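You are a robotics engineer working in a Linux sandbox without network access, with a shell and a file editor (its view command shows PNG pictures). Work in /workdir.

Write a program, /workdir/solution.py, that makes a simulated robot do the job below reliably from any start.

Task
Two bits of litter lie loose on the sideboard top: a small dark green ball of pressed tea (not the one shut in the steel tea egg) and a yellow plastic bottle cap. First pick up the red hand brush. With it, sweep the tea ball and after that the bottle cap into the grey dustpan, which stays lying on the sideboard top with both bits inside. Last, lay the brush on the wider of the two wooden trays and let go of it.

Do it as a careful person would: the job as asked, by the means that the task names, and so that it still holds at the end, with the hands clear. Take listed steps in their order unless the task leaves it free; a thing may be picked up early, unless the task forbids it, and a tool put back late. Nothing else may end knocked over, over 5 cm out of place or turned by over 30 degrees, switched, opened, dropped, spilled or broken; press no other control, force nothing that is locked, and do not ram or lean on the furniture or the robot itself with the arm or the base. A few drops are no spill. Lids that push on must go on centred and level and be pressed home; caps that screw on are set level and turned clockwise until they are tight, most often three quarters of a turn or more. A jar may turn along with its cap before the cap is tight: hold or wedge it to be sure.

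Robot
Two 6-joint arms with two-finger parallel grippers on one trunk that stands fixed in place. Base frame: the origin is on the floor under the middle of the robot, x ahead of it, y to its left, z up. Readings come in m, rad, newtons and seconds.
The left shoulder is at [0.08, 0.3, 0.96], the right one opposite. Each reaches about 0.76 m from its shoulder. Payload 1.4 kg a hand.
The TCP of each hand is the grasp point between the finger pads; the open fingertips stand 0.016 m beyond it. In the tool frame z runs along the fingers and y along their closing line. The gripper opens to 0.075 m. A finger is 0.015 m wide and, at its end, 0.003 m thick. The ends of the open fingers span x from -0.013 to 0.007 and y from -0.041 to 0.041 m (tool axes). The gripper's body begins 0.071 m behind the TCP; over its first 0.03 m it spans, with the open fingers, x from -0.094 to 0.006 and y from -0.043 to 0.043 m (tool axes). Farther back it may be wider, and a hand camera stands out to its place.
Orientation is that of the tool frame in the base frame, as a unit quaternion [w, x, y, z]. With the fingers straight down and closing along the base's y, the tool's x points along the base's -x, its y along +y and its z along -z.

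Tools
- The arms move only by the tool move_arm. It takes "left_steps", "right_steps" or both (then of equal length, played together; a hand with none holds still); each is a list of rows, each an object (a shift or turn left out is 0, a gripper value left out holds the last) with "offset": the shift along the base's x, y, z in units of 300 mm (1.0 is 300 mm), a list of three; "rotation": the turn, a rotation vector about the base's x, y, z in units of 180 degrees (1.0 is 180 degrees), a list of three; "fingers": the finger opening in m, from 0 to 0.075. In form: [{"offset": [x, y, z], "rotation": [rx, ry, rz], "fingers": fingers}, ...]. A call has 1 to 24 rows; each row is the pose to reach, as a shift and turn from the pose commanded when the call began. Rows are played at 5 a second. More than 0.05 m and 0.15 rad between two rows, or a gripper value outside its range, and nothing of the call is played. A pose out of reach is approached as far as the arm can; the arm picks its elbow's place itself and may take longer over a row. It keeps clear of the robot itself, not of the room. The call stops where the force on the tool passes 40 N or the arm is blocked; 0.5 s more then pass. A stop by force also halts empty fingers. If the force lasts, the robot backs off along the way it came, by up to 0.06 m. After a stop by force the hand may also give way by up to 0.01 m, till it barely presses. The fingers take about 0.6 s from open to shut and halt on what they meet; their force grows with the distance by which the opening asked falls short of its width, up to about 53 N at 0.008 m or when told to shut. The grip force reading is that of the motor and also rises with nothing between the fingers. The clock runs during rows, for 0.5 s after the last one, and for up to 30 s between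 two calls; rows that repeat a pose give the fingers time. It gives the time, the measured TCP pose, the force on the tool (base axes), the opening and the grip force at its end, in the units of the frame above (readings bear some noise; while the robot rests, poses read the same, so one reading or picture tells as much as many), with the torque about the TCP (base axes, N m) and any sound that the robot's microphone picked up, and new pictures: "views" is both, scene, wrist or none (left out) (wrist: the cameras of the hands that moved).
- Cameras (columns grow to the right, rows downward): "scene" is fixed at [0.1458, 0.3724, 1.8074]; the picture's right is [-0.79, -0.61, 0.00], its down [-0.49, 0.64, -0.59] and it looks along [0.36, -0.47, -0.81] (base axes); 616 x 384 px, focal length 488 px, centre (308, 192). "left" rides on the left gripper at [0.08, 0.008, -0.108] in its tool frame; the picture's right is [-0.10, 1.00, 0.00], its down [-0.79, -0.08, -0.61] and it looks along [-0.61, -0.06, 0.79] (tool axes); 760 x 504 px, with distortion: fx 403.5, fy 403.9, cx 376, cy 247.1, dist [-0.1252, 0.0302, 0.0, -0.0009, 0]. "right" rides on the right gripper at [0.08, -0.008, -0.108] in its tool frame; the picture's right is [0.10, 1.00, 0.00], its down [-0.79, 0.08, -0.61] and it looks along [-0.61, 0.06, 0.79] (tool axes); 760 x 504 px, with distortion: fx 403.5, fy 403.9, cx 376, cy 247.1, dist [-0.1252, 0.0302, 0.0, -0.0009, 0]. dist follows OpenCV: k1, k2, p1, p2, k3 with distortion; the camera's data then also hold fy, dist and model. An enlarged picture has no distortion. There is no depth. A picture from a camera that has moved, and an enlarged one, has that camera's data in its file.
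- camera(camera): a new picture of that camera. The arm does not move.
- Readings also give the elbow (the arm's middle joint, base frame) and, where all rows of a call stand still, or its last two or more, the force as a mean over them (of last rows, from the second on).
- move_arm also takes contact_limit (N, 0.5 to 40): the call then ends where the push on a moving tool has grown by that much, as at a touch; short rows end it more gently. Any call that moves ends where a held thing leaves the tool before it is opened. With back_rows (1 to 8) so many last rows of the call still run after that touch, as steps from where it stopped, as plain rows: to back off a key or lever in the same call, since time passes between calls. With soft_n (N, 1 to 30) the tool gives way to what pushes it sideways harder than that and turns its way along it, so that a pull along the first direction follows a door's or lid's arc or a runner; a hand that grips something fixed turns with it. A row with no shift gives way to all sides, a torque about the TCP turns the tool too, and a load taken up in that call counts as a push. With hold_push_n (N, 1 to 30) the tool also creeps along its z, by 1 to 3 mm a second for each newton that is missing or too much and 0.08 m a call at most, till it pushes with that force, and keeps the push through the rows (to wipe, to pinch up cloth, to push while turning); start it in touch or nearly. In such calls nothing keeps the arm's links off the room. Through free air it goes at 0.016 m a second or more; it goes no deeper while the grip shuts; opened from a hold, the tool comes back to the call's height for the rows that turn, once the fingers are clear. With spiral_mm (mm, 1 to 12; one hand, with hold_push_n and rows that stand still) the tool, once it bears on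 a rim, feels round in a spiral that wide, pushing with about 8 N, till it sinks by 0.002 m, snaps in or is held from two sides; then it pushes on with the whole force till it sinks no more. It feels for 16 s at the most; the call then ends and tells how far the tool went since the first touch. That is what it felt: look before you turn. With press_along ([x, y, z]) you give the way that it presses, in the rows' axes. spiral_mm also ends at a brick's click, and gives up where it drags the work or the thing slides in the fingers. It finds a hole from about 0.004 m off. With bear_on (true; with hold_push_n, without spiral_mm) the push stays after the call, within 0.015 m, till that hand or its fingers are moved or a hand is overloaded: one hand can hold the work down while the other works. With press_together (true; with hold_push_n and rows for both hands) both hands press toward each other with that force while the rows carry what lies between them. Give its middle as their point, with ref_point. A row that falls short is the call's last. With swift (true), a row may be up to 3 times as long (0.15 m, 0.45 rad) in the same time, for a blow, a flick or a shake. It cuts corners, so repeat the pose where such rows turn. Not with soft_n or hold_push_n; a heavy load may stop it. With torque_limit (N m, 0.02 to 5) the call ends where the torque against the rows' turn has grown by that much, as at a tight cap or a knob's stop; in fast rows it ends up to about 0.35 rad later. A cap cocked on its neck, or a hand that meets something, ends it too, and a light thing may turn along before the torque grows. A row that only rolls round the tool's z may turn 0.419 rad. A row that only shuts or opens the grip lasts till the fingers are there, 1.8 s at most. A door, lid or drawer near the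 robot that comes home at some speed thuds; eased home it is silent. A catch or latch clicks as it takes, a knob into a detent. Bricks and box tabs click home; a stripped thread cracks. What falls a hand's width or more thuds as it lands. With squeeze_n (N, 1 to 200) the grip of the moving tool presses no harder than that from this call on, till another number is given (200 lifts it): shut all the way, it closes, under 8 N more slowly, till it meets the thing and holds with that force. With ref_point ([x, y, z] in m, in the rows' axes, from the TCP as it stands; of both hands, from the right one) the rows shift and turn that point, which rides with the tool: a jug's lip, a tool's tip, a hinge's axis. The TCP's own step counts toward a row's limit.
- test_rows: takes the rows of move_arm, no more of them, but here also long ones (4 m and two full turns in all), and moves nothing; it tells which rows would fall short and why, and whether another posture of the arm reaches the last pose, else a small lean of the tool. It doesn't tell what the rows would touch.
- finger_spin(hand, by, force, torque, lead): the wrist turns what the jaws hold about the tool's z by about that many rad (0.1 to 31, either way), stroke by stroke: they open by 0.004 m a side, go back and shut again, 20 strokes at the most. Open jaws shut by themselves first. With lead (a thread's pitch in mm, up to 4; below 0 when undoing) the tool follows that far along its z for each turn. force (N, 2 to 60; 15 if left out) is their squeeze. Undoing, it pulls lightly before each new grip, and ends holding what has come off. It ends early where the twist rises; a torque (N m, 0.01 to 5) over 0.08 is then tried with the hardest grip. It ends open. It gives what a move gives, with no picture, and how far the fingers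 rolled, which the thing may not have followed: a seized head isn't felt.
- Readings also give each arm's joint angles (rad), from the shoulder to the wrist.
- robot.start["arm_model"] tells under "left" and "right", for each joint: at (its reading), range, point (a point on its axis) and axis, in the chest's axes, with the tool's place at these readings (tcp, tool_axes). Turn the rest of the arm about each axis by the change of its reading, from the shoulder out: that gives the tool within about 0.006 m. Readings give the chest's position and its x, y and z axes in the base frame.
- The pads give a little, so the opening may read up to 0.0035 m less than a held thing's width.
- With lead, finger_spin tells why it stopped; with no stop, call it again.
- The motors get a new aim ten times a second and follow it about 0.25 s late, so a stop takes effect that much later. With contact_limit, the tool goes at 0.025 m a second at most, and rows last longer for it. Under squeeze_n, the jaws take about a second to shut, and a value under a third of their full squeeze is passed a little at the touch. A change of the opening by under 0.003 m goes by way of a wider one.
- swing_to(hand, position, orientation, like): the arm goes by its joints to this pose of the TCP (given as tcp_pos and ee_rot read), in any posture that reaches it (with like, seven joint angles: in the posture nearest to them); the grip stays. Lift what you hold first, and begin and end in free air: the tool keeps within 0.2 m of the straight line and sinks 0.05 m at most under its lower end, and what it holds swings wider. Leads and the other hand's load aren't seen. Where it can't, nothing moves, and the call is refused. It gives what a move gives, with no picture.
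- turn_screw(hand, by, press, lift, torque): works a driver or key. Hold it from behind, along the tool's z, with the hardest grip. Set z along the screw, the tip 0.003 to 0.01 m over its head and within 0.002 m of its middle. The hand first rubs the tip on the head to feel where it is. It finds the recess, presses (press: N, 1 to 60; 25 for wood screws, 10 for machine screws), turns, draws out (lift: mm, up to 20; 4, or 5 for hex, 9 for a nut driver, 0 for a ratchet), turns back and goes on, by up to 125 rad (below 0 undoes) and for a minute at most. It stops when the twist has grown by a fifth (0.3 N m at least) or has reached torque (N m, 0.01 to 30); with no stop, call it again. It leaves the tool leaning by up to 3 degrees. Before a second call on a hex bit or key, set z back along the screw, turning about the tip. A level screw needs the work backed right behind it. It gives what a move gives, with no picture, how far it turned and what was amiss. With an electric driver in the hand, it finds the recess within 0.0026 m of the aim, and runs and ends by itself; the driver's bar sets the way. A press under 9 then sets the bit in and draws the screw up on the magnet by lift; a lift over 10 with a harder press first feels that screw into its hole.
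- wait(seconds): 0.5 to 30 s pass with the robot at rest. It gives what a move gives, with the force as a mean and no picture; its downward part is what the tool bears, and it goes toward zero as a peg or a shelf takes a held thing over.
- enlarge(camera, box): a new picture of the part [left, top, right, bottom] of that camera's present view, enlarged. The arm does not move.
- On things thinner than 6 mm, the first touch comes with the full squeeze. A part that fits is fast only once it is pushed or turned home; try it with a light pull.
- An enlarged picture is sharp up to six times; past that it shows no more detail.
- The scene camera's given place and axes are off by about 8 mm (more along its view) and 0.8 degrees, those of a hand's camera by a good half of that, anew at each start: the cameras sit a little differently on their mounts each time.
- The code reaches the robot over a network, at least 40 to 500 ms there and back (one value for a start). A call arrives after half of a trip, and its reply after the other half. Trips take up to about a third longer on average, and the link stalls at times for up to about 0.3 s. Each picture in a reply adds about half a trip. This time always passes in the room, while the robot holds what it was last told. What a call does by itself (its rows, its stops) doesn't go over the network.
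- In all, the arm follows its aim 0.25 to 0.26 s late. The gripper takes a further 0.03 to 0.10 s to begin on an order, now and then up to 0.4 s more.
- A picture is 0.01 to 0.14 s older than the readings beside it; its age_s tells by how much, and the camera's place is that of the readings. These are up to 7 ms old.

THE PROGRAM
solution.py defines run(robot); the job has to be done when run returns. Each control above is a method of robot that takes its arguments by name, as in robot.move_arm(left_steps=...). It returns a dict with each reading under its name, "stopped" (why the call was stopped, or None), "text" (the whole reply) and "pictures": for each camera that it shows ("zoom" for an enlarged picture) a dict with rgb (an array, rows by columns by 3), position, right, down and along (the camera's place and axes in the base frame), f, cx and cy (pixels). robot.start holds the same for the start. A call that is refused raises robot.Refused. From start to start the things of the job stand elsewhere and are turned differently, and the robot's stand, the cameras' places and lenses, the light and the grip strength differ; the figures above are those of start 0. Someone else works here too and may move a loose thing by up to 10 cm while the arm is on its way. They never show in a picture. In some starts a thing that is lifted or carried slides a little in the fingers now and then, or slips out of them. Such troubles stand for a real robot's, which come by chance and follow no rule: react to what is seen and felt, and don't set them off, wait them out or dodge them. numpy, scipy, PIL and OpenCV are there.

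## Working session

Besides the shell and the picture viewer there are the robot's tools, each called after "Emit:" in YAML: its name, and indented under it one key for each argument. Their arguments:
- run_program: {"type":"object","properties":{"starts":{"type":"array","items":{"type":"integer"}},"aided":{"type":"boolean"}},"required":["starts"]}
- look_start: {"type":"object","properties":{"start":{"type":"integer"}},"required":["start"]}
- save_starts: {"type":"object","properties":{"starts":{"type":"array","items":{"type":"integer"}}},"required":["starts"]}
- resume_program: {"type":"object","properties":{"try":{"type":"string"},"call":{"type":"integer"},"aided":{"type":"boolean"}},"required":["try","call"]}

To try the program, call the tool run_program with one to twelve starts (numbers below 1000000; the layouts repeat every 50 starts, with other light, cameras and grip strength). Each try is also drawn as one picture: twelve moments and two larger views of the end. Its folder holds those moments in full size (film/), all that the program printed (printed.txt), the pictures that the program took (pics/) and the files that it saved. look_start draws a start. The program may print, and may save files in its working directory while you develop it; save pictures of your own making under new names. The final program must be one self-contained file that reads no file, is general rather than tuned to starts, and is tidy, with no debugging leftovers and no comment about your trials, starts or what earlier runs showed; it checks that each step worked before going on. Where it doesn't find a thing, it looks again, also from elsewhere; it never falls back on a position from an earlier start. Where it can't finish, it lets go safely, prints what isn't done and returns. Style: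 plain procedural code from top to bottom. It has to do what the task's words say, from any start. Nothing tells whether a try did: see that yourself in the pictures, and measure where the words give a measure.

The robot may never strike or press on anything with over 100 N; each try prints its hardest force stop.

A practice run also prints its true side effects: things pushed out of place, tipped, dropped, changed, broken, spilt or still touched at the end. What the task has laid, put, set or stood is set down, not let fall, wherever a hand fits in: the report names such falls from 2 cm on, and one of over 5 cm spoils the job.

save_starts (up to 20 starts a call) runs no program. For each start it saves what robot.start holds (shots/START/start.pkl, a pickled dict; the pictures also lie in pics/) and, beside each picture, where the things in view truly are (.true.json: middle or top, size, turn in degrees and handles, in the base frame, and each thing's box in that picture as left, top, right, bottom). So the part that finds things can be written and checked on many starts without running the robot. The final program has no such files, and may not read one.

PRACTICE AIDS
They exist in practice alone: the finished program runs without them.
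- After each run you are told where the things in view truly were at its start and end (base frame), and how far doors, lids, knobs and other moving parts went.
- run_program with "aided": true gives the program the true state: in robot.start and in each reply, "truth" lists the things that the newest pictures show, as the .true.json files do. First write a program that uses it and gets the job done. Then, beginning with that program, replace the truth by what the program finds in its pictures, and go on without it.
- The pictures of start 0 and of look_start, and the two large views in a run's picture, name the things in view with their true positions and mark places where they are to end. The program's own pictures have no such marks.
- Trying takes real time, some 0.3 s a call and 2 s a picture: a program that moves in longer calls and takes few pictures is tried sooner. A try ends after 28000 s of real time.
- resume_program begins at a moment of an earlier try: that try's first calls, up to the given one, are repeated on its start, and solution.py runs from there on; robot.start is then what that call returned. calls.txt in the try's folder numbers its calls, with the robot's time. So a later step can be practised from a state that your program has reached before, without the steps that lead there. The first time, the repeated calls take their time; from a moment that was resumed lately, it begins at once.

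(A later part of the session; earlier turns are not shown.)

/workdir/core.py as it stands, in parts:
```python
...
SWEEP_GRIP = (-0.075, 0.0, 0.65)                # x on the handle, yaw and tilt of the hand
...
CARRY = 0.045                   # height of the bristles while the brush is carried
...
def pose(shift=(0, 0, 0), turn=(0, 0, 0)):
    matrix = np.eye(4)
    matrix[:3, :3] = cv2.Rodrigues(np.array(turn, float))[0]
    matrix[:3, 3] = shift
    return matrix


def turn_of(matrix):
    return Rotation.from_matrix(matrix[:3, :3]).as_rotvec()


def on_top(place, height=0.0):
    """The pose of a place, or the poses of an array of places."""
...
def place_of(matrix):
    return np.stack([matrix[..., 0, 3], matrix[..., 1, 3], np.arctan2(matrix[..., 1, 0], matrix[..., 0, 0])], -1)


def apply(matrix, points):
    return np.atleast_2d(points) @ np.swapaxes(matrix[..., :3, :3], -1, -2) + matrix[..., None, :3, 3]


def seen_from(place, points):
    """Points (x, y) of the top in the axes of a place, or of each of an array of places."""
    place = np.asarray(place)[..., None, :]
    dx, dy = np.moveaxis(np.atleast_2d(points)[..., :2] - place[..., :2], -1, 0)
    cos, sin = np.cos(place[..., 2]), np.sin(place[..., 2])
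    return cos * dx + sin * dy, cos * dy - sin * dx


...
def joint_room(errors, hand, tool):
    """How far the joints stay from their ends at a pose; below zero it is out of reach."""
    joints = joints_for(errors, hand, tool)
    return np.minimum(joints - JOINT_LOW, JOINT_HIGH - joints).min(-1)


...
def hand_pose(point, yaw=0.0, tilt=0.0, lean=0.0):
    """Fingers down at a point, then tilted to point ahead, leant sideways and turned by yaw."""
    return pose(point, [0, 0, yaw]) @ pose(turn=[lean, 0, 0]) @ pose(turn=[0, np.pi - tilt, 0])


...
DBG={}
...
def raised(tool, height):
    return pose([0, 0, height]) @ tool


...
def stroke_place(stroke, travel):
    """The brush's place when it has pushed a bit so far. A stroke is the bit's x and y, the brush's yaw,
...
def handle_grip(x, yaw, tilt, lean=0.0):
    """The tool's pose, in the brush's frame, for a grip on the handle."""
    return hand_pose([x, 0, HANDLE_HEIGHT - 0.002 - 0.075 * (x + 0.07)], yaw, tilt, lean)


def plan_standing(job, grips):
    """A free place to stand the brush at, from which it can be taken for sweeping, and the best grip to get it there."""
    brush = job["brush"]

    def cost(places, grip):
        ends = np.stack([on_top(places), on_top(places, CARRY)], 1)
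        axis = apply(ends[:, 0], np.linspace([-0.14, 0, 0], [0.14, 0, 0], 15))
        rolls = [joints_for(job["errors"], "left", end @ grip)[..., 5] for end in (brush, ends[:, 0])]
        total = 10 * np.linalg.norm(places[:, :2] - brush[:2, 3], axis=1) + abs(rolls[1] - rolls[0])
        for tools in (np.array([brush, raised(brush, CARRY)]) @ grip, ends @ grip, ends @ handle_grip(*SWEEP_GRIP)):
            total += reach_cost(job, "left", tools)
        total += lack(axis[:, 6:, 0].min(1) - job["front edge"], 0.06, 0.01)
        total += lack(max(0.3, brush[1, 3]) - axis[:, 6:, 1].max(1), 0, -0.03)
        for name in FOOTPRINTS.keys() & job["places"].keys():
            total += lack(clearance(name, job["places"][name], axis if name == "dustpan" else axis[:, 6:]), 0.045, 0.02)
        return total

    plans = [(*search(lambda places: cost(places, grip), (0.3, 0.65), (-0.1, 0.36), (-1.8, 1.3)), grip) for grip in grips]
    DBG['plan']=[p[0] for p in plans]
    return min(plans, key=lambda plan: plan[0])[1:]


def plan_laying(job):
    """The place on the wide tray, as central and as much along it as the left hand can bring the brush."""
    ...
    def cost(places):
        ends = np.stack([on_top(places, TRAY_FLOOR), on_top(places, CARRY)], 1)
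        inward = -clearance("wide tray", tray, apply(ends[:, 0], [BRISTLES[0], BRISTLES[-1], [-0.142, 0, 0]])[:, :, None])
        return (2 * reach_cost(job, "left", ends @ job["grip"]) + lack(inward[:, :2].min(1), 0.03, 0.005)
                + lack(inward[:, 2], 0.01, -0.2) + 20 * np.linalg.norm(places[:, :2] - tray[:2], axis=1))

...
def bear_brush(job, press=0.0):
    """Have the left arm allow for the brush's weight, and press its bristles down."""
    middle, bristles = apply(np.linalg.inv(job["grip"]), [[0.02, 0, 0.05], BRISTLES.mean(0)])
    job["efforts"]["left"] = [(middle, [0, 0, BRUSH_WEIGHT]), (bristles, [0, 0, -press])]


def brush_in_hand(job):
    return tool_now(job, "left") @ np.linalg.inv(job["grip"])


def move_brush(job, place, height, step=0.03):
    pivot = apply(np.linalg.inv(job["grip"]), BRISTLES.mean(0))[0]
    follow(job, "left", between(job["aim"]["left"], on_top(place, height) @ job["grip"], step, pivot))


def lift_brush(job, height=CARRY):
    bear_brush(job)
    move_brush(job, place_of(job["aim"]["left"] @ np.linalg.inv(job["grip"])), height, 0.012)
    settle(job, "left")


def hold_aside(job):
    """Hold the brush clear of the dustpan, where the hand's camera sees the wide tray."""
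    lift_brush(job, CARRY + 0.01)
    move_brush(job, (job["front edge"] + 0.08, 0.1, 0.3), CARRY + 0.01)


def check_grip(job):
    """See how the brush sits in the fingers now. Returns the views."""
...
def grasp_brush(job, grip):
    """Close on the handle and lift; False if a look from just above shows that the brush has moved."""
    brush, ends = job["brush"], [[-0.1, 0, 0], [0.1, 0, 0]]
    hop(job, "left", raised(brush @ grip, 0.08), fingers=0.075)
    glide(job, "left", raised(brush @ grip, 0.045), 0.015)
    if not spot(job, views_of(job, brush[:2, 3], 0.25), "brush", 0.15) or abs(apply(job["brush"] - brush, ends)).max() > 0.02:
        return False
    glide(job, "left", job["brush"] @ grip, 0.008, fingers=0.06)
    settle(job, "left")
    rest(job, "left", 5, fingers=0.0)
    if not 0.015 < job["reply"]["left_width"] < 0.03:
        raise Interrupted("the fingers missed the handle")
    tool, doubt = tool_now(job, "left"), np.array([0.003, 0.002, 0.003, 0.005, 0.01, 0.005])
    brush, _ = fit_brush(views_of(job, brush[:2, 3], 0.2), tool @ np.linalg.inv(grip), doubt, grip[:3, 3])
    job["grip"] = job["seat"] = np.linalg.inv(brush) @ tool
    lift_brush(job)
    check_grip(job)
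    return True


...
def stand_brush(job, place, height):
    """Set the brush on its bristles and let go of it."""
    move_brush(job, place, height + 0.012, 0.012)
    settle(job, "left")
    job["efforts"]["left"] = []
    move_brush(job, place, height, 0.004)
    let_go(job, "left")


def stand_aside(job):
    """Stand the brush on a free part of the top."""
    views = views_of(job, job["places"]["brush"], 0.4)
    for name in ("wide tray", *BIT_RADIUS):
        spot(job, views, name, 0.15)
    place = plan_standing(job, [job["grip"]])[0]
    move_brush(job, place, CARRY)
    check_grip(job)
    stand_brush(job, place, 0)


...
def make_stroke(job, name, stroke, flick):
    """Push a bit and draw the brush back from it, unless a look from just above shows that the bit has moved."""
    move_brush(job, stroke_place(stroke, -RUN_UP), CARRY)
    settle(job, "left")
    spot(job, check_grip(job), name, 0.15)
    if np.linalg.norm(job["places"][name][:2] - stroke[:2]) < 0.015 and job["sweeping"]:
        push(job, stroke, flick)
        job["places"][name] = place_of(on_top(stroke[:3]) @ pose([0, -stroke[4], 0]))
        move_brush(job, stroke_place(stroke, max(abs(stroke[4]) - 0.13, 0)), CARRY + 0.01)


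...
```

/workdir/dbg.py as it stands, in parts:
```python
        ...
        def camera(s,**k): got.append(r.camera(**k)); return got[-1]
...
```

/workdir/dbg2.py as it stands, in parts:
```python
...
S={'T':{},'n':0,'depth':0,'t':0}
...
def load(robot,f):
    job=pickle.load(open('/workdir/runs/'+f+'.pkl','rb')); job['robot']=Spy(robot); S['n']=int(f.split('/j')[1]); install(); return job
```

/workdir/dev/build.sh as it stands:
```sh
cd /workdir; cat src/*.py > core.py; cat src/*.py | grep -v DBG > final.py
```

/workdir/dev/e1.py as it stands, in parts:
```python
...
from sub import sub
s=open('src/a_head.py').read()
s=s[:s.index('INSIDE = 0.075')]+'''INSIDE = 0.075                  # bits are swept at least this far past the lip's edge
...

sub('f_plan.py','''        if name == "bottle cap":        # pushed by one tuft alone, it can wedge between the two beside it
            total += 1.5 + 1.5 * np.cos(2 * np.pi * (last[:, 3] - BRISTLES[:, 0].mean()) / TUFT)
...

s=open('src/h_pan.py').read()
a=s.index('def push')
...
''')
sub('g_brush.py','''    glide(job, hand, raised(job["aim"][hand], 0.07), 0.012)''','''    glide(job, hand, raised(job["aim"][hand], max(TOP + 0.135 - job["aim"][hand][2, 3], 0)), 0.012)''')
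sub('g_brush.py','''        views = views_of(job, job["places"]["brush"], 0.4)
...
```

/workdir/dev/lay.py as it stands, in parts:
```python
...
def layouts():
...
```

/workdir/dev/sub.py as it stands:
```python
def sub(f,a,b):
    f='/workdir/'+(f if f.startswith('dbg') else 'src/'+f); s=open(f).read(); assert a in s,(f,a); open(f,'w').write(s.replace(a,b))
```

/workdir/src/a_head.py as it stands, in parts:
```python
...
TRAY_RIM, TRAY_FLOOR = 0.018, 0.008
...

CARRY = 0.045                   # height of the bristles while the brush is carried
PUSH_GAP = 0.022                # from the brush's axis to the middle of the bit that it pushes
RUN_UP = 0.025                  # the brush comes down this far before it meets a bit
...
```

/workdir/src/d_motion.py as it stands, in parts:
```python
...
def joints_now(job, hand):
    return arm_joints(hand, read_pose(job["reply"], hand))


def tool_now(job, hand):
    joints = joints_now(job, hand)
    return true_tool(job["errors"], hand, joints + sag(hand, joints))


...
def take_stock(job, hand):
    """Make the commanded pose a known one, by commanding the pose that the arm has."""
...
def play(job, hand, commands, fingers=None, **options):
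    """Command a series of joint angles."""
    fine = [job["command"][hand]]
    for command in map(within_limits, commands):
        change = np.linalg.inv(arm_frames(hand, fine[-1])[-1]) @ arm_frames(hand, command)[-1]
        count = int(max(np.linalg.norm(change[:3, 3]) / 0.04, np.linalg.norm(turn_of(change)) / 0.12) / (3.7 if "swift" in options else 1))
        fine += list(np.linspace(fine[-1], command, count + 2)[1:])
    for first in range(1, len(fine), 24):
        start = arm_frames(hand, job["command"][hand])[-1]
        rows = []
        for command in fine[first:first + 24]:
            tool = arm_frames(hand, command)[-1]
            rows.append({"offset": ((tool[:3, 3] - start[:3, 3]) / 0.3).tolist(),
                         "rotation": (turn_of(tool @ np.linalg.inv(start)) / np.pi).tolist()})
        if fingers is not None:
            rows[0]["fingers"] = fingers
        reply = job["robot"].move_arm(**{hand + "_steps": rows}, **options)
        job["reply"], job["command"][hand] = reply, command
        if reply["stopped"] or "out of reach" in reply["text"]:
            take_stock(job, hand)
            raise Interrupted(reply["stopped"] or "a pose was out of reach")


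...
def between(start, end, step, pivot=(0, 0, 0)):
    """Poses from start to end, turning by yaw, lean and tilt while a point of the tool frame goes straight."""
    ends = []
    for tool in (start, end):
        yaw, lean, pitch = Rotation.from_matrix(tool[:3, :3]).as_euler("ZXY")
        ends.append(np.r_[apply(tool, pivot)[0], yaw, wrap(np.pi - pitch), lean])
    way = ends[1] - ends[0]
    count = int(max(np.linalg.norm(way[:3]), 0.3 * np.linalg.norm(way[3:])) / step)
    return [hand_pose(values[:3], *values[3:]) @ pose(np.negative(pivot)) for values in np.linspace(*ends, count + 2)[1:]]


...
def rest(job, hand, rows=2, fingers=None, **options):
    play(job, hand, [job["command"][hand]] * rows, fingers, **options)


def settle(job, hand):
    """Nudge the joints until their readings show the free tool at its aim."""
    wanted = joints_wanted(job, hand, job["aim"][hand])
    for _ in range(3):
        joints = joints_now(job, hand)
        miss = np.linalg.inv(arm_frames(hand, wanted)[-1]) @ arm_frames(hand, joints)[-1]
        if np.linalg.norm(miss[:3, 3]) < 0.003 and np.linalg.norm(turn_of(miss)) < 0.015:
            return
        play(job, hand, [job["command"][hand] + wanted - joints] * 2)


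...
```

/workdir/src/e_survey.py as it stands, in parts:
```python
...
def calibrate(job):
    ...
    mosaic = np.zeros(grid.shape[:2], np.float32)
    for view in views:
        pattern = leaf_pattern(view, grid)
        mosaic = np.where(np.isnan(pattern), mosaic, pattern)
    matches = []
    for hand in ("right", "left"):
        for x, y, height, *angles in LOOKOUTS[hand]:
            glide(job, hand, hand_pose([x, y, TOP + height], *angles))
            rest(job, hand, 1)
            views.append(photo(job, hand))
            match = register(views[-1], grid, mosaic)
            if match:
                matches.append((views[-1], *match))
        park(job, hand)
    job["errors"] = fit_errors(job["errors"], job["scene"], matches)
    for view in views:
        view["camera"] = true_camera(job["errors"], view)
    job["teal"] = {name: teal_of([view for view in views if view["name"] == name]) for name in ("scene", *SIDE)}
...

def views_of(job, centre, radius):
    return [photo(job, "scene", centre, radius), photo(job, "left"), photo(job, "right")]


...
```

```bash
cd /workdir
python - <<'E'
import sys; sys.path.insert(0,'dev')
from sub import sub
sub('d_motion.py','''        count = int(max(np.linalg.norm(change[:3, 3]) / 0.04, np.linalg.norm(turn_of(change)) / 0.12) / (3.7 if "swift" in options else 1))
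''','''        size = max(np.linalg.norm(change[:3, 3]) / 0.04, np.linalg.norm(turn_of(change)) / 0.12)
        count = int(size / 3.7 if "swift" in options else max(size, abs(command - fine[-1]).max() / 0.15))
''')
sub('d_motion.py','''    """Poses from start to end, turning by yaw, lean and tilt while a point of the tool frame goes straight."""''','''    """Poses that ease from start to end, turning by yaw, lean and tilt while a point of the tool frame goes straight."""''')
sub('d_motion.py','''    return [hand_pose(values[:3], *values[3:]) @ pose(np.negative(pivot)) for values in np.linspace(*ends, count + 2)[1:]]
''','''    shares = np.cumsum([0.5] + [1] * count + [0.5]) / (count + 1)
    return [hand_pose(values[:3], *values[3:]) @ pose(np.negative(pivot)) for values in ends[0] + np.outer(shares, way)]
''')
sub('d_motion.py','''def settle(job, hand):''','''def calm(job, hand):
    """Hold still until the soft arm has stopped swaying."""
    for _ in range(4):
        before = tool_now(job, hand)
        rest(job, hand, 1)
        if np.linalg.norm((tool_now(job, hand) - before)[:3, 3]) < 0.002:
            return


def settle(job, hand):''')
sub('e_survey.py','''def views_of(job, centre, radius):
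''','''def views_of(job, centre, radius):
    calm(job, "left")
''')
sub('e_survey.py','''            rest(job, hand, 1)
''','''            calm(job, hand)
''')
E
sh dev/build.sh
cat > solution.py <<'E'
import sys; sys.path.insert(0,'/workdir')
from dbg2 import *
def run(robot):
    job=load(robot,'032_start7/j185'); job['reply']=robot.start; np.set_printoptions(precision=0)
    job['reply']=robot.move_arm(left_steps=[{'offset':[0,0,0]}]*8); take_stock(job,'left')
    def show():
        out=[]
        for k in range(4):
            r=job['robot'].camera(camera='scene'); t=S['T']['hand brush']
            out.append((np.array(t['centre'])-apply(brush_in_hand(job),[0,0,.039])[0])[[0,2]]*1e3)
        print(joints_now(job,'left')[2].round(2),apply(brush_in_hand(job),[0,0,0])[0]*1e3,*out)
    for x,step in ((.718,.03),(.73,.03),(.73,.02)):
        hold_aside(job); show()
        move_brush(job,(x,.241,-.05),CARRY,step); show()
E
```

```text
(no output)
```

Emit:
resume_program:
  try: "032_start7"
  call: 193
  aided: true

```text
start 7: the program ran to its end; ended at 279 s after 38 calls; force stops 0; side effects: hand brush is still touched; picture: runs/035_start7/film.png
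truly, at the start (base frame, m): hand brush middle [0.473, 0.187, 0.889], turned 67.0 degrees; pressed tea nugget middle [0.694, 0.0, 0.859], turned 20.0 degrees; dustpan middle [0.568, -0.294, 0.882], turned 77.0 degrees; lid middle [0.57, -0.02, 0.856], turned -90.0 degrees; wide wooden tray middle [0.746, 0.247, 0.859], turned -170.0 degrees; middle left sideboard drawer middle [0.587, -0.289, 0.715], slid to 0.0 (shut 0.0, open 0.32); far left sideboard drawer middle [0.587, 0.194, 0.715], slid to 0.0 (shut 0.0, open 0.32)
truly, at the end (base frame, m): hand brush middle [0.725, 0.231, 0.92], turned -4.0 degrees; pressed tea nugget middle [0.569, -0.245, 0.863], turned 51.0 degrees; dustpan middle [0.566, -0.295, 0.882], turned 77.0 degrees; lid middle [0.538, -0.237, 0.86], turned -67.0 degrees; wide wooden tray middle [0.746, 0.247, 0.859], turned -170.0 degrees; far left sideboard drawer middle [0.587, 0.194, 0.715], slid to 0.0 (shut 0.0, open 0.32); torn wrapper scrap middle [0.859, -0.045, 0.86], its own corners [[0.862, -0.057, 0.858], [0.843, -0.049, 0.858], [0.855, -0.042, 0.861], [0.872, -0.032, 0.858]], 100% lying open; empty tea wrapper middle [0.879, -0.081, 0.862], its own corners [[0.849, -0.069, 0.858], [0.856, -0.12, 0.862], [0.925, -0.102, 0.87], [0.909, -0.038, 0.861]], 100% lying open; narrow wooden tray middle [0.852, -0.107, 0.859], turned -105.0 degrees; open vacuum jug middle [1.07, 0.377, 0.999], turned 167.0 degrees
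truly, parts that move: middle left sideboard drawer slides from 0 (shut) to 320 (open) mm: 0 at the start, 0 to 0 on the way, 0 at the end; far left sideboard drawer slides from 0 (shut) to 320 (open) mm: 0 at the start, 0 to 0 on the way, 0 at the end
1.53 [490. 101. 895.] [ 3. -7.] [ 3. -7.] [ 3. -7.] [ 3. -7.]
0.71 [720. 241. 901.] [ -9. -25.] [-10. -23.] [ -8. -16.] [ -7. -16.]
1.52 [494.  96. 905.] [ -1. -14.] [ -1. -15.] [ -1. -15.] [ -1. -15.]
0.61 [743. 236. 935.] [-18. -52.] [-16. -53.] [-16. -53.] [-17. -52.]
1.53 [493.  98. 902.] [ 4. -5.] [ -1. -14.] [ -5. -20.] [ -6. -20.]
0.54 [753. 234. 946.] [-22. -64.] [-22. -64.] [-22. -64.] [-22. -64.]
```

View /workdir/runs/035_start7/film.png

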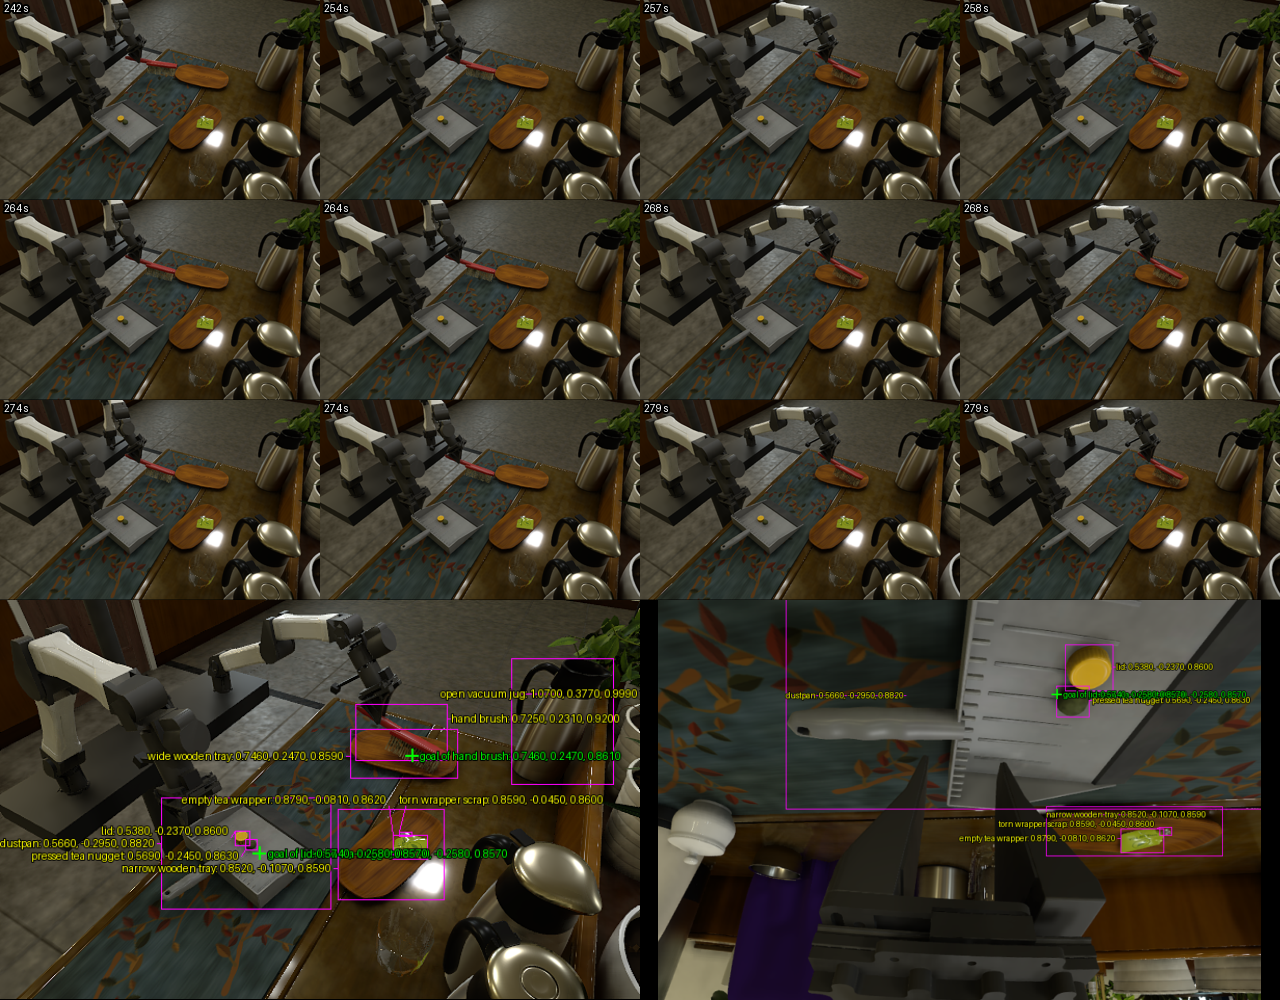

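```bash
cd /workdir; cat > solution.py <<'E'
import sys; sys.path.insert(0,'/workdir')
from dbg2 import *
def run(robot):
    job=load(robot,'032_start7/j185'); job['reply']=robot.start; np.set_printoptions(precision=0)
    job['reply']=robot.move_arm(left_steps=[{'offset':[0,0,0]}]*8); take_stock(job,'left')
    def show(n):
        print('cmd',job['command']['left'][1:4]*1e3,'first',joints_now(job,'left')[1:4]*1e3,np.array(job['reply']['left_joint angles'])[[1,3,4]]*1e3)
        for k in range(n):
            rest(job,'left',1,views='scene'); t=S['T']['hand brush']; r=job['reply']
            print(r['time'],joints_now(job,'left')[1:4]*1e3,np.array(r['left_joint angles'])[[1,3,4]]*1e3,'est',apply(brush_in_hand(job),[0,0,.039])[0,[0,2]]*1e3,'true',np.array(t['centre'])[[0,2]]*1e3,t['tilt'],r['left_wrist_force'],r['left_torque'][1])
    for x,step in ((.718,.03),(.73,.03)):
        hold_aside(job); show(2)
        move_brush(job,(x,.241,-.05),CARRY,step); show(5)
E
```

```text
(no output)
```

Emit:
resume_program:
  try: "032_start7"
  call: 193
  aided: true

```text
start 7: the program ran to its end; ended at 280 s after 26 calls; force stops 0; side effects: hand brush is still touched; picture: runs/036_start7/film.png
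truly, at the start (base frame, m): hand brush middle [0.473, 0.187, 0.889], turned 67.0 degrees; pressed tea nugget middle [0.694, 0.0, 0.859], turned 20.0 degrees; dustpan middle [0.568, -0.294, 0.882], turned 77.0 degrees; lid middle [0.57, -0.02, 0.856], turned -90.0 degrees; wide wooden tray middle [0.746, 0.247, 0.859], turned -170.0 degrees; middle left sideboard drawer middle [0.587, -0.289, 0.715], slid to 0.0 (shut 0.0, open 0.32); far left sideboard drawer middle [0.587, 0.194, 0.715], slid to 0.0 (shut 0.0, open 0.32)
truly, at the end (base frame, m): hand brush middle [0.718, 0.236, 0.927], turned -4.0 degrees; pressed tea nugget middle [0.569, -0.245, 0.863], turned 51.0 degrees; dustpan middle [0.566, -0.295, 0.882], turned 77.0 degrees; lid middle [0.538, -0.237, 0.86], turned -67.0 degrees; wide wooden tray middle [0.746, 0.247, 0.859], turned -170.0 degrees; far left sideboard drawer middle [0.587, 0.194, 0.715], slid to 0.0 (shut 0.0, open 0.32); torn wrapper scrap middle [0.859, -0.045, 0.86], its own corners [[0.862, -0.057, 0.858], [0.843, -0.049, 0.858], [0.855, -0.042, 0.861], [0.872, -0.032, 0.858]], 100% lying open; empty tea wrapper middle [0.879, -0.081, 0.862], its own corners [[0.849, -0.069, 0.858], [0.856, -0.12, 0.862], [0.925, -0.102, 0.87], [0.909, -0.038, 0.861]], 100% lying open; narrow wooden tray middle [0.852, -0.107, 0.859], turned -105.0 degrees
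truly, parts that move: middle left sideboard drawer slides from 0 (shut) to 320 (open) mm: 0 at the start, 0 to 0 on the way, 0 at the end; far left sideboard drawer slides from 0 (shut) to 320 (open) mm: 0 at the start, 0 to 0 on the way, 0 at the end
cmd [ 297. 1518.  797.] first [ 326. 1532.  826.] [ 328. 1531.  827.]
256.4 [ 329. 1526.  831.] [ 326. 1529.  827.] est [493. 936.] true [497. 933.] 5 [-0.5, 1.3, -5.8] 0.21
257.4 [ 327. 1530.  827.] [ 326. 1529.  827.] est [493. 937.] true [497. 933.] 5 [0.4, 0.6, -4.0] 0.2
cmd [877. 685. 790.] first [870. 723. 801.] [873. 717. 805.]
261.1 [870. 729. 820.] [873. 724. 824.] est [713. 930.] true [712. 923.] 7 [-14.2, -0.4, -6.2] 0.13
262.0 [871. 727. 821.] [873. 724. 824.] est [713. 930.] true [712. 923.] 7 [-13.5, 1.1, -7.9] 0.12
262.9 [871. 727. 821.] [873. 724. 824.] est [713. 930.] true [712. 924.] 7 [-13.9, 1.2, -8.3] 0.18
263.9 [872. 725. 822.] [873. 724. 824.] est [713. 930.] true [712. 924.] 7 [-13.6, 0.1, -6.7] 0.15
264.8 [872. 725. 822.] [873. 723. 824.] est [713. 930.] true [712. 924.] 7 [-13.2, 1.5, -6.6] 0.13
cmd [ 292. 1535.  797.] first [ 315. 1524.  835.] [ 314. 1527.  831.]
271.0 [ 313. 1538.  830.] [ 314. 1536.  831.] est [490. 940.] true [493. 933.] 8 [5.4, -4.8, 0.1] 0.29
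271.9 [ 313. 1538.  830.] [ 314. 1536.  831.] est [490. 940.] true [493. 933.] 8 [4.8, -3.7, -0.3] 0.23
cmd [946. 560. 846.] first [920. 592. 832.] [922. 590. 833.]
275.9 [930. 607. 858.] [930. 609. 857.] est [725. 937.] true [716. 915.] 8 [-16.7, 1.1, -7.5] 0.08
276.8 [932. 603. 871.] [934. 600. 873.] est [723. 935.] true [718. 927.] 6 [-14.5, 1.8, -6.4] 0.11
277.8 [933. 602. 872.] [934. 600. 873.] est [723. 935.] true [718. 927.] 6 [-14.7, 1.4, -6.8] 0.08
278.7 [933. 602. 872.] [934. 600. 873.] est [723. 935.] true [718. 927.] 6 [-14.6, 1.5, -5.9] 0.1
279.6 [934. 600. 873.] [934. 599. 873.] est [723. 935.] true [718. 927.] 6 [-13.8, 1.7, -7.3] 0.08
```

```bash
cd /workdir; sed -i 's|abs(command - fine\[-1\]).max() / 0.15|abs(command - fine[-1]).max() / JS|' core.py; cat > solution.py <<'E'
import sys; sys.path.insert(0,'/workdir')
from dbg2 import *
def run(robot):
    job=load(robot,'032_start7/j185'); job['reply']=robot.start; np.set_printoptions(precision=0); core.JS=.15
    job['reply']=robot.move_arm(left_steps=[{'offset':[0,0,0]}]*8); take_stock(job,'left')
    def show(tag):
        z=[apply(brush_in_hand(job),[0,0,0])[0,2]]
        for k in range(3):
            rest(job,'left',1); z.append(apply(brush_in_hand(job),[0,0,0])[0,2])
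        print(tag,np.array(z)*1e3-850)
    for h in (.1,CARRY):
      for js,step in ((.15,.03),(.08,.03),(.04,.03),(.15,.012),(.15,.03),(.04,.012)):
        core.JS=js
        move_brush(job,(.5,.15,.2),h,step); show('  back')
        move_brush(job,(.73,.241,-.05),h,step); show((h,js,step))
E
```

```text
(no output)
```

Emit:
resume_program:
  try: "032_start7"
  call: 193
  aided: true

```text
start 7: the program ran to its end; ended at 444 s after 106 calls; force stops 0; side effects: hand brush is still touched; picture: runs/037_start7/film.png
truly, at the start (base frame, m): hand brush middle [0.473, 0.187, 0.889], turned 67.0 degrees; pressed tea nugget middle [0.694, 0.0, 0.859], turned 20.0 degrees; dustpan middle [0.568, -0.294, 0.882], turned 77.0 degrees; lid middle [0.57, -0.02, 0.856], turned -90.0 degrees; wide wooden tray middle [0.746, 0.247, 0.859], turned -170.0 degrees; middle left sideboard drawer middle [0.587, -0.289, 0.715], slid to 0.0 (shut 0.0, open 0.32); far left sideboard drawer middle [0.587, 0.194, 0.715], slid to 0.0 (shut 0.0, open 0.32)
truly, at the end (base frame, m): hand brush middle [0.721, 0.233, 0.927], turned -4.0 degrees; pressed tea nugget middle [0.569, -0.245, 0.863], turned 51.0 degrees; dustpan middle [0.566, -0.295, 0.882], turned 77.0 degrees; lid middle [0.538, -0.237, 0.86], turned -67.0 degrees; wide wooden tray middle [0.746, 0.247, 0.859], turned -170.0 degrees; far left sideboard drawer middle [0.587, 0.194, 0.715], slid to 0.0 (shut 0.0, open 0.32); torn wrapper scrap middle [0.859, -0.045, 0.86], its own corners [[0.862, -0.057, 0.858], [0.843, -0.049, 0.858], [0.855, -0.042, 0.861], [0.872, -0.032, 0.858]], 100% lying open; empty tea wrapper middle [0.879, -0.081, 0.862], its own corners [[0.849, -0.069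, 0.858], [0.856, -0.12, 0.862], [0.925, -0.102, 0.87], [0.909, -0.038, 0.861]], 100% lying open; narrow wooden tray middle [0.852, -0.107, 0.859], turned -105.0 degrees; open vacuum jug middle [1.07, 0.377, 0.999], turned 167.0 degrees
truly, parts that move: middle left sideboard drawer slides from 0 (shut) to 320 (open) mm: 0 at the start, 0 to 0 on the way, 0 at the end; far left sideboard drawer slides from 0 (shut) to 320 (open) mm: 0 at the start, 0 to 0 on the way, 0 at the end
  back [97. 96. 96. 96.]
(0.1, 0.15, 0.03) [94. 86. 89. 89.]
  back [94. 94. 93. 93.]
(0.1, 0.08, 0.03) [83. 86. 86. 86.]
  back [93. 93. 93. 93.]
(0.1, 0.04, 0.03) [90. 89. 89. 89.]
  back [92. 92. 92. 92.]
(0.1, 0.15, 0.012) [78. 83. 83. 83.]
  back [96. 94. 94. 94.]
(0.1, 0.15, 0.03) [81. 84. 84. 84.]
  back [91. 91. 91. 91.]
(0.1, 0.04, 0.012) [88. 88. 88. 88.]
  back [43. 52. 52. 52.]
(0.045, 0.15, 0.03) [90. 74. 52. 52.]
  back [56. 56. 56. 56.]
(0.045, 0.08, 0.03) [80. 52. 52. 53.]
  back [56. 56. 56. 56.]
(0.045, 0.04, 0.03) [54. 52. 52. 52.]
  back [57. 56. 56. 56.]
(0.045, 0.15, 0.012) [83. 51. 51. 51.]
  back [51. 65. 65. 65.]
(0.045, 0.15, 0.03) [93. 76. 59. 59.]
  back [62. 62. 62. 62.]
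(0.045, 0.04, 0.012) [58. 58. 58. 58.]
```

```bash
cd /workdir
sh dev/build.sh; cat dev/p2.py; cat dev/lay.py
```

```text
from p1 import *
ims=[]
def br(im,B,c):
    cv2.polylines(im,[px(apply(B,[[-.142,0,0],[0,0,0]]))],False,c,2); cv2.polylines(im,[px(apply(B,[[.13,0,0],[0,0,0]]))],False,c,9)
for n,L,e in layouts():
    im=base(n,L,e); t=time.time()
    job={'errors':np.zeros(42),'places':dict(L),'front edge':e,'grip':handle_grip(*SWEEP_GRIP),'brush':on_top(L['brush'])}
    room=joint_room(job['errors'],'left',np.array([job['brush'],raised(job['brush'],CARRY)])@job['grip']).min()
    out='%2d yaw %4d room %.2f'%(n,np.degrees(L['brush'][2]),room); br(im,job['brush'],(0,0,255))
    P=plan_laying(job); br(im,on_top(P),(0,160,0)); out+=' lay %.0f %.2f'%(DBG['plan'][0],joint_room(job['errors'],'left',on_top(P,.008)@job['grip']))
    if room<0.05:
        P,g=plan_standing(job,[handle_grip(-0.055, yaw, tilt) for yaw in (0, np.pi) for tilt in (0, 0.3, -0.3, 0.6)]); out+=' %s'%np.array(DBG['plan']).astype(int); br(im,on_top(P),(255,0,0))
    plan_pinch(job); print(out,np.array(DBG['plan']).astype(int)); ims.append(im)
sheet(ims,'/workdir/dev/a.png')
import sys,json,glob; sys.path.insert(0,'/workdir')
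from core import *
NM={'tea ball':'pressed tea nugget','bottle cap':'lid','brush':'hand brush','dustpan':'dustpan','wide tray':'wide wooden tray'}
def layouts():
    for n in range(36):
        T={}
        for f in glob.glob('/workdir/shots/%d/pics/*.true.json'%n):
            T.update({t['name']:t for t in json.load(open(f))['things']})
        if not all(v in T for v in NM.values()):
            if T: print('#',n,'lacks',[k for k,v in NM.items() if v not in T])
            continue
        L={}
        for k,v in NM.items():
            t=T[v]; p=np.r_[t['centre'][:2],np.radians(t['yaw'])]
            if k=='dustpan': p[:2]+=0.1715*np.array([np.cos(p[2]),np.sin(p[2])])
            L[k]=p
        c=L['bottle cap']; L['narrow tray']=np.array([c[0]+.282,c[1]-.087,np.radians(-105)])
        yield n,L,c[0]-0.15
if __name__=='__main__':
    for n,L,e in layouts():
        f=lambda p:'%4d %4d %4d'%(p[0]*1e3,p[1]*1e3,np.degrees(p[2]))
        g=lambda k:'%4d %4d'%tuple(np.ravel(seen_from(L['dustpan'],L[k]))*1e3)
        print('%2d'%n,'br',f(L['brush']),'| pan',f(L['dustpan']),'| tray',f(L['wide tray']),'| cap',f(L['bottle cap'])[:9],'(',g('bottle cap'),') tea',f(L['tea ball'])[:9],'(',g('tea ball'),')')
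```

```bash
cd /workdir/dev; cat > p3.py <<'E'
from lay import *
import core
for n,L,e in layouts():
    job={'errors':np.zeros(42),'places':dict(L),'front edge':e,'grip':handle_grip(*SWEEP_GRIP),'brush':on_top(L['brush'])}
    rm=lambda P,g,hs=(0,.045,.07,.09):np.array([joint_room(job['errors'],'left',on_top(P,h)@g) for h in hs]).round(2)
    out='%2d yaw %4d %s'%(n,np.degrees(L['brush'][2]),rm(L['brush'],job['grip']))
    P=plan_laying(job); out+=' lay %s off %s'%(rm(P,job['grip']),(np.ravel(seen_from(L['wide tray'],P))*1e3).round())+' aside %s'%rm((e+.08,.1,.3),job['grip'],(.09,))
    if joint_room(job['errors'],'left',raised(job['brush'],.03)@job['grip'])<0:
        P,g=plan_standing(job,[handle_grip(-0.055, yaw, tilt) for yaw in (0, np.pi) for tilt in (0, 0.3, -0.3, 0.6)]); out+='\n      turn %s %s'%(rm(L['brush'],g),rm(P,g))
    print(out)
E
python p3.py
```

```text
 0 yaw  -91 [0.53 0.36 0.26 0.18] lay [ 0.38  0.15 -0.13 -0.38] off [ 12. -19.] aside [0.47]
 1 yaw  -90 [ 0.14 -0.04 -0.15 -0.26] lay [ 0.39  0.15 -0.12 -0.38] off [ 6. 42.] aside [0.47]
 2 yaw -104 [-0.29 -0.54 -0.76 -0.83] lay [0.63 0.46 0.33 0.19] off [12. -0.] aside [0.47]
      turn [ 0.15  0.15  0.05 -0.04] [ 0.34  0.17  0.06 -0.02]
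 3 yaw  -58 [0.99 0.81 0.71 0.63] lay [ 0.39  0.15 -0.12 -0.38] off [11. 30.] aside [0.49]
 4 yaw  -73 [ 0.29  0.16  0.06 -0.02] lay [ 0.39  0.15 -0.11 -0.37] off [  5. -38.] aside [0.47]
 6 yaw   94 [-0.74 -0.89 -0.97 -1.04] lay [ 0.38  0.15 -0.11 -0.37] off [-21. -22.] aside [0.47]
      turn [ 0.31  0.12 -0.02 -0.19] [ 0.27  0.1  -0.   -0.09]
 7 yaw   67 [ 0.08 -0.1  -0.22 -0.34] lay [ 0.38  0.15 -0.11 -0.37] off [28. -6.] aside [0.49]
      turn [ 0.25  0.07 -0.04 -0.14] [ 0.29  0.11  0.01 -0.08]
 8 yaw  -85 [0.58 0.4  0.3  0.22] lay [1.13 0.96 0.87 0.79] off [-12.  -0.] aside [0.47]
 9 yaw  100 [-0.57 -0.83 -0.92 -0.99] lay [ 0.39  0.15 -0.11 -0.37] off [-14. -41.] aside [0.47]
      turn [0.51 0.34 0.23 0.15] [ 0.28  0.1   0.   -0.08]
10 yaw   75 [-0.17 -0.39 -0.64 -0.71] lay [ 0.39  0.15 -0.13 -0.38] off [  3. -45.] aside [0.49]
      turn [ 0.27  0.09 -0.02 -0.12] [ 0.25  0.08 -0.04 -0.14]
11 yaw  -85 [ 0.28  0.11  0.01 -0.08] lay [ 0.4   0.15 -0.13 -0.38] off [13. 21.] aside [0.47]
12 yaw -106 [-0.23 -0.36 -0.49 -0.62] lay [ 0.39  0.15 -0.11 -0.37] off [-12.  -1.] aside [0.47]
      turn [0.18 0.18 0.1  0.01] [0.37 0.2  0.1  0.01]
13 yaw   89 [-0.87 -1.02 -1.1  -1.17] lay [ 0.38  0.14 -0.12 -0.37] off [-10.  47.] aside [0.47]
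      turn [0.02 0.02 0.02 0.02] [ 0.26  0.1  -0.   -0.09]
14 yaw  124 [-0.93 -1.07 -1.15 -1.22] lay [ 0.39  0.15 -0.12 -0.38] off [ 12. -26.] aside [0.47]
      turn [0.48 0.3  0.19 0.09] [ 0.27  0.1  -0.   -0.09]
15 yaw   81 [-0.19 -0.27 -0.38 -0.48] lay [ 0.39  0.15 -0.1  -0.37] off [-14. -12.] aside [0.47]
      turn [0.24 0.22 0.12 0.03] [ 0.33  0.15  0.05 -0.04]
16 yaw  -92 [ 0.27  0.1  -0.01 -0.11] lay [ 0.38  0.15 -0.11 -0.37] off [-53.   2.] aside [0.49]
17 yaw   79 [-0.43 -0.68 -0.76 -0.84] lay [ 0.39  0.15 -0.12 -0.38] off [-9. 34.] aside [0.49]
      turn [ 0.24  0.06 -0.06 -0.17] [ 0.26  0.08 -0.03 -0.13]
18 yaw  -77 [0.49 0.32 0.22 0.14] lay [ 0.4   0.17 -0.07 -0.36] off [-12.  -0.] aside [0.47]
19 yaw  -82 [ 0.09 -0.09 -0.21 -0.32] lay [ 0.39  0.15 -0.12 -0.38] off [  5. -52.] aside [0.49]
      turn [ 0.25  0.08 -0.04 -0.14] [ 0.31  0.14  0.03 -0.06]
20 yaw  -78 [0.59 0.42 0.32 0.24] lay [0.59 0.41 0.27 0.11] off [12. -1.] aside [0.47]
21 yaw   96 [-1.06 -1.19 -1.28 -1.34] lay [0.77 0.6  0.5  0.41] off [12.  1.] aside [0.42]
      turn [ 0.43  0.24  0.1  -0.08] [ 0.31  0.17  0.07 -0.01]
22 yaw  -92 [ 0.08 -0.01 -0.11 -0.2 ] lay [ 0.37  0.16 -0.11 -0.38] off [-13.  23.] aside [0.42]
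23 yaw  -93 [-0.13 -0.36 -0.6  -0.68] lay [ 0.4   0.15 -0.11 -0.38] off [13. 18.] aside [0.47]
      turn [ 0.29  0.12  0.02 -0.08] [ 0.3   0.13  0.03 -0.05]
24 yaw  -85 [ 0.27  0.13  0.03 -0.05] lay [ 0.4   0.16 -0.1  -0.37] off [13. -9.] aside [0.47]
25 yaw   77 [-0.09 -0.17 -0.28 -0.37] lay [0.78 0.63 0.52 0.41] off [-12.  -0.] aside [0.47]
      turn [0.34 0.22 0.12 0.03] [ 0.32  0.14  0.04 -0.05]
26 yaw  -87 [-0.1  -0.34 -0.57 -0.64] lay [ 0.38  0.15 -0.11 -0.37] off [20. 58.] aside [0.46]
      turn [ 0.17 -0.02 -0.16 -0.33] [ 0.09  0.08 -0.03 -0.13]
27 yaw   97 [-0.48 -0.8  -0.88 -0.96] lay [0.79 0.63 0.52 0.42] off [-12.   0.] aside [0.42]
      turn [0.5  0.33 0.23 0.14] [ 0.29  0.14  0.04 -0.04]
28 yaw   80 [-0.64 -0.79 -0.88 -0.95] lay [ 0.39  0.15 -0.12 -0.37] off [14. 20.] aside [0.47]
      turn [ 0.36  0.18  0.07 -0.04] [ 0.28  0.1   0.   -0.09]
29 yaw  -80 [ 0.18  0.01 -0.1  -0.18] lay [ 0.39  0.15 -0.11 -0.37] off [13. -4.] aside [0.47]
30 yaw   75 [-0.01 -0.2  -0.32 -0.45] lay [ 0.4   0.15 -0.12 -0.38] off [12. 23.] aside [0.47]
      turn [ 0.29  0.12  0.01 -0.09] [ 0.27  0.1  -0.01 -0.09]
31 yaw   78 [-0.85 -0.99 -1.07 -1.14] lay [ 0.39  0.15 -0.12 -0.38] off [-13.   9.] aside [0.47]
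      turn [0.06 0.06 0.06 0.04] [ 0.26  0.09 -0.01 -0.09]
32 yaw  -77 [0.37 0.2  0.1  0.01] lay [ 0.47  0.27  0.09 -0.2 ] off [-12.   0.] aside [0.49]
33 yaw  -83 [ 0.3   0.12  0.02 -0.08] lay [ 0.39  0.15 -0.1  -0.37] off [13. -2.] aside [0.49]
34 yaw -126 [-0.71 -0.86 -0.94 -1.01] lay [ 0.39  0.15 -0.12 -0.37] off [ 12. -32.] aside [0.47]
      turn [0.47 0.29 0.19 0.1 ] [ 0.29  0.13  0.03 -0.05]
35 yaw  -89 [ 0.3   0.13  0.03 -0.05] lay [ 0.38  0.15 -0.11 -0.37] off [ 15. -28.] aside [0.49]
```

```bash
cd /workdir; python - <<'E'
import sys; sys.path.insert(0,'dev')
from sub import sub
sub('a_head.py','''CARRY = 0.045                   # height of the bristles while the brush is carried
''','')
sub('f_plan.py','''def plan_standing(job, grips):''','''def carried(place):
    """The brush's pose while it is carried over a place: head up, in case it droops in the fingers."""
    return on_top(place, 0.06) @ pose(turn=[0, -0.17, 0])


def plan_standing(job, grips):''')
sub('f_plan.py','on_top(places), on_top(places, CARRY)]','on_top(places), carried(places)]')
sub('f_plan.py','np.array([brush, raised(brush, CARRY)])','np.array([brush, carried(place_of(brush))])')
sub('f_plan.py','on_top(places, TRAY_FLOOR), on_top(places, CARRY)]','on_top(places, TRAY_FLOOR), carried(places)]')
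sub('g_brush.py','''def move_brush(job, place, height, step=0.03):''','''def move_brush(job, brush, step=0.03):''')
sub('g_brush.py','''on_top(place, height) @ job["grip"], step, pivot))''','''brush @ job["grip"], step, pivot))''')
sub('g_brush.py','''def lift_brush(job, height=CARRY):
    bear_brush(job)
    move_brush(job, place_of(job["aim"]["left"] @ np.linalg.inv(job["grip"])), height, 0.012)''','''def lift_brush(job):
    bear_brush(job)
    move_brush(job, carried(place_of(job["aim"]["left"] @ np.linalg.inv(job["grip"]))), 0.012)''')
sub('g_brush.py','''    lift_brush(job, CARRY + 0.01)
    move_brush(job, (job["front edge"] + 0.08, 0.1, 0.3), CARRY + 0.01)''','''    lift_brush(job)
    move_brush(job, carried((job["front edge"] + 0.08, 0.1, 0.3)))''')
sub('g_brush.py','move_brush(job, place, height + 0.012, 0.012)','move_brush(job, on_top(place, height + 0.012), 0.012)')
sub('g_brush.py','move_brush(job, place, height, 0.004)','move_brush(job, on_top(place, height), 0.004)')
sub('g_brush.py','''    move_brush(job, place, CARRY)
    check_grip(job)''','''    move_brush(job, carried(place))
    check_grip(job)''')
sub('g_brush.py','move_brush(job, place, CARRY)','move_brush(job, carried(place))')
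sub('h_pan.py','lift_brush(job, CARRY + 0.01)','lift_brush(job)')
sub('h_pan.py','move_brush(job, stroke_place(stroke, -RUN_UP), CARRY)','move_brush(job, carried(stroke_place(stroke, -RUN_UP)))')
sub('h_pan.py','move_brush(job, stroke_place(stroke, max(abs(stroke[4]) - 0.13, 0)), CARRY + 0.01)','move_brush(job, carried(stroke_place(stroke, max(abs(stroke[4]) - 0.13, 0))))')
E
sh dev/build.sh; grep -n CARRY core.py; cd dev; cat > p3.py <<'E'
from lay import *
import core
for n,L,e in layouts():
    job={'errors':np.zeros(42),'places':dict(L),'front edge':e,'grip':handle_grip(*SWEEP_GRIP),'brush':on_top(L['brush'])}
    rm=lambda P,g:np.array([joint_room(job['errors'],'left',B@g) for B in (on_top(P),on_top(P,.02),carried(P))]).round(2)
    out='%2d yaw %4d %s'%(n,np.degrees(L['brush'][2]),rm(L['brush'],job['grip']))
    P=plan_laying(job); out+=' lay %s off %s'%(rm(P,job['grip']),(np.ravel(seen_from(L['wide tray'],P))*1e3).round())
    if joint_room(job['errors'],'left',raised(job['brush'],.03)@job['grip'])<0:
        G=[(yaw,tilt) for yaw in (0, np.pi) for tilt in (0, 0.3, -0.3, 0.6)]
        P,g=plan_standing(job,[handle_grip(-0.055,*a) for a in G]); out+=' turn %s %s %s'%(rm(L['brush'],g),rm(P,g),np.round(G[np.argmin(DBG['plan'])],1))
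    print(out)
E
python p3.py
```

```text
 0 yaw  -91 [0.53 0.46 0.39] lay [0.24 0.12 0.17] off [ 13. -16.]
 1 yaw  -90 [ 0.14  0.07 -0.16] lay [0.2  0.07 0.42] off [ 4. 38.]
 2 yaw -104 [-0.29 -0.39 -0.87] lay [0.62 0.56 0.86] off [12.  0.] turn [0.26 0.26 0.17] [0.25 0.18 0.14] [ 0.  -0.3]
 3 yaw  -58 [0.99 0.91 0.91] lay [0.2  0.07 0.4 ] off [11. 26.]
 4 yaw  -73 [0.29 0.25 0.05] lay [0.19 0.06 0.37] off [ 10. -32.]
 6 yaw   94 [-0.74 -0.81 -1.12] lay [0.19 0.07 0.53] off [-16. -18.] turn [0.11 0.11 0.05] [0.22 0.14 0.11] [ 0.  -0.3]
 7 yaw   67 [ 0.08  0.   -0.25] lay [0.19 0.07 0.56] off [13. -4.] turn [0.25 0.18 0.04] [0.28 0.21 0.15] [3.1 0. ]
 8 yaw  -85 [0.58 0.5  0.37] lay [1.13 1.06 1.03] off [-12.  -0.]
 9 yaw  100 [-0.57 -0.75 -1.06] lay [0.19 0.07 0.51] off [ -9. -35.] turn [0.51 0.43 0.14] [0.19 0.17 0.13] [3.1 0.3]
10 yaw   75 [-0.17 -0.25 -0.73] lay [0.19 0.06 0.4 ] off [  6. -40.] turn [0.3  0.22 0.05] [0.08 0.06 0.06] [3.1 0.3]
11 yaw  -85 [0.28 0.2  0.01] lay [0.19 0.06 0.19] off [12. 18.]
12 yaw -106 [-0.23 -0.26 -0.65] lay [0.34 0.24 0.54] off [-12.   1.] turn [0.3  0.3  0.21] [0.26 0.19 0.15] [ 0.  -0.3]
13 yaw   89 [-0.87 -0.94 -1.26] lay [0.19 0.07 0.5 ] off [-7. 41.] turn [0.56 0.49 0.15] [0.05 0.04 0.04] [3.1 0.6]
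14 yaw  124 [-0.93 -0.99 -1.33] lay [0.2  0.07 0.39] off [ 11. -22.] turn [0.88 0.81 0.45] [0.06 0.06 0.06] [3.1 0.6]
15 yaw   81 [-0.19 -0.19 -0.49] lay [0.19 0.07 0.49] off [-13.  -7.] turn [0.46 0.38 0.2 ] [0.19 0.17 0.13] [3.1 0.3]
16 yaw  -92 [0.27 0.2  0.03] lay [0.19 0.07 0.56] off [-38.   2.]
17 yaw   79 [-0.43 -0.59 -0.88] lay [0.2  0.07 0.45] off [-12.  28.] turn [0.34 0.3  0.1 ] [0.17 0.09 0.06] [ 0.  -0.3]
18 yaw  -77 [0.49 0.42 0.26] lay [0.41 0.33 0.65] off [-12.   0.]
19 yaw  -82 [ 0.09  0.01 -0.24] lay [0.2  0.07 0.44] off [  1. -48.] turn [0.25 0.18 0.05] [0.3  0.23 0.17] [3.1 0. ]
20 yaw  -78 [0.59 0.52 0.42] lay [0.59 0.52 0.77] off [12. -0.]
21 yaw   96 [-1.06 -1.12 -1.47] lay [0.78 0.7  0.84] off [12.  0.] turn [0.89 0.82 0.42] [0.07 0.07 0.07] [3.1 0.6]
22 yaw  -92 [ 0.08  0.08 -0.17] lay [0.26 0.14 0.15] off [-14.  20.]
23 yaw  -93 [-0.13 -0.22 -0.68] lay [0.19 0.06 0.32] off [14. 14.] turn [0.29 0.22 0.07] [0.25 0.18 0.14] [ 0.  -0.3]
24 yaw  -85 [0.27 0.23 0.02] lay [0.2  0.07 0.33] off [13. -5.]
25 yaw   77 [-0.09 -0.09 -0.37] lay [0.78 0.72 0.98] off [-12.  -0.] turn [0.34 0.31 0.13] [0.23 0.15 0.22] [0 0]
26 yaw  -87 [-0.1  -0.2  -0.63] lay [0.19 0.07 0.54] off [ 8. 51.] turn [ 0.2   0.12 -0.06] [0.11 0.03 0.12] [0 0]
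27 yaw   97 [-0.48 -0.61 -1.02] lay [0.79 0.73 0.97] off [-12.  -0.] turn [0.5  0.43 0.15] [0.2  0.2  0.17] [3.1 0.3]
28 yaw   80 [-0.64 -0.71 -1.01] lay [0.2  0.07 0.48] off [14. 13.] turn [0.18 0.18 0.1 ] [0.22 0.15 0.11] [ 0.  -0.3]
29 yaw  -80 [ 0.18  0.1  -0.13] lay [0.2  0.07 0.44] off [12. -2.]
30 yaw   75 [-0.01 -0.09 -0.39] lay [0.2  0.07 0.24] off [11. 20.] turn [0.31 0.24 0.12] [0.24 0.17 0.13] [ 0.  -0.3]
31 yaw   78 [-0.85 -0.91 -1.23] lay [0.21 0.09 0.35] off [-13.   5.] turn [0.53 0.46 0.13] [0.04 0.03 0.04] [3.1 0.6]
32 yaw  -77 [0.37 0.29 0.14] lay [0.48 0.4  0.74] off [-12.  -1.]
33 yaw  -83 [0.3  0.22 0.06] lay [0.29 0.18 0.58] off [12.  0.]
34 yaw -126 [-0.71 -0.77 -1.09] lay [0.2  0.07 0.48] off [ 10. -27.] turn [0.47 0.39 0.09] [0.19 0.18 0.14] [3.1 0.3]
35 yaw  -89 [0.3  0.23 0.04] lay [0.19 0.07 0.51] off [ 13. -23.]
```

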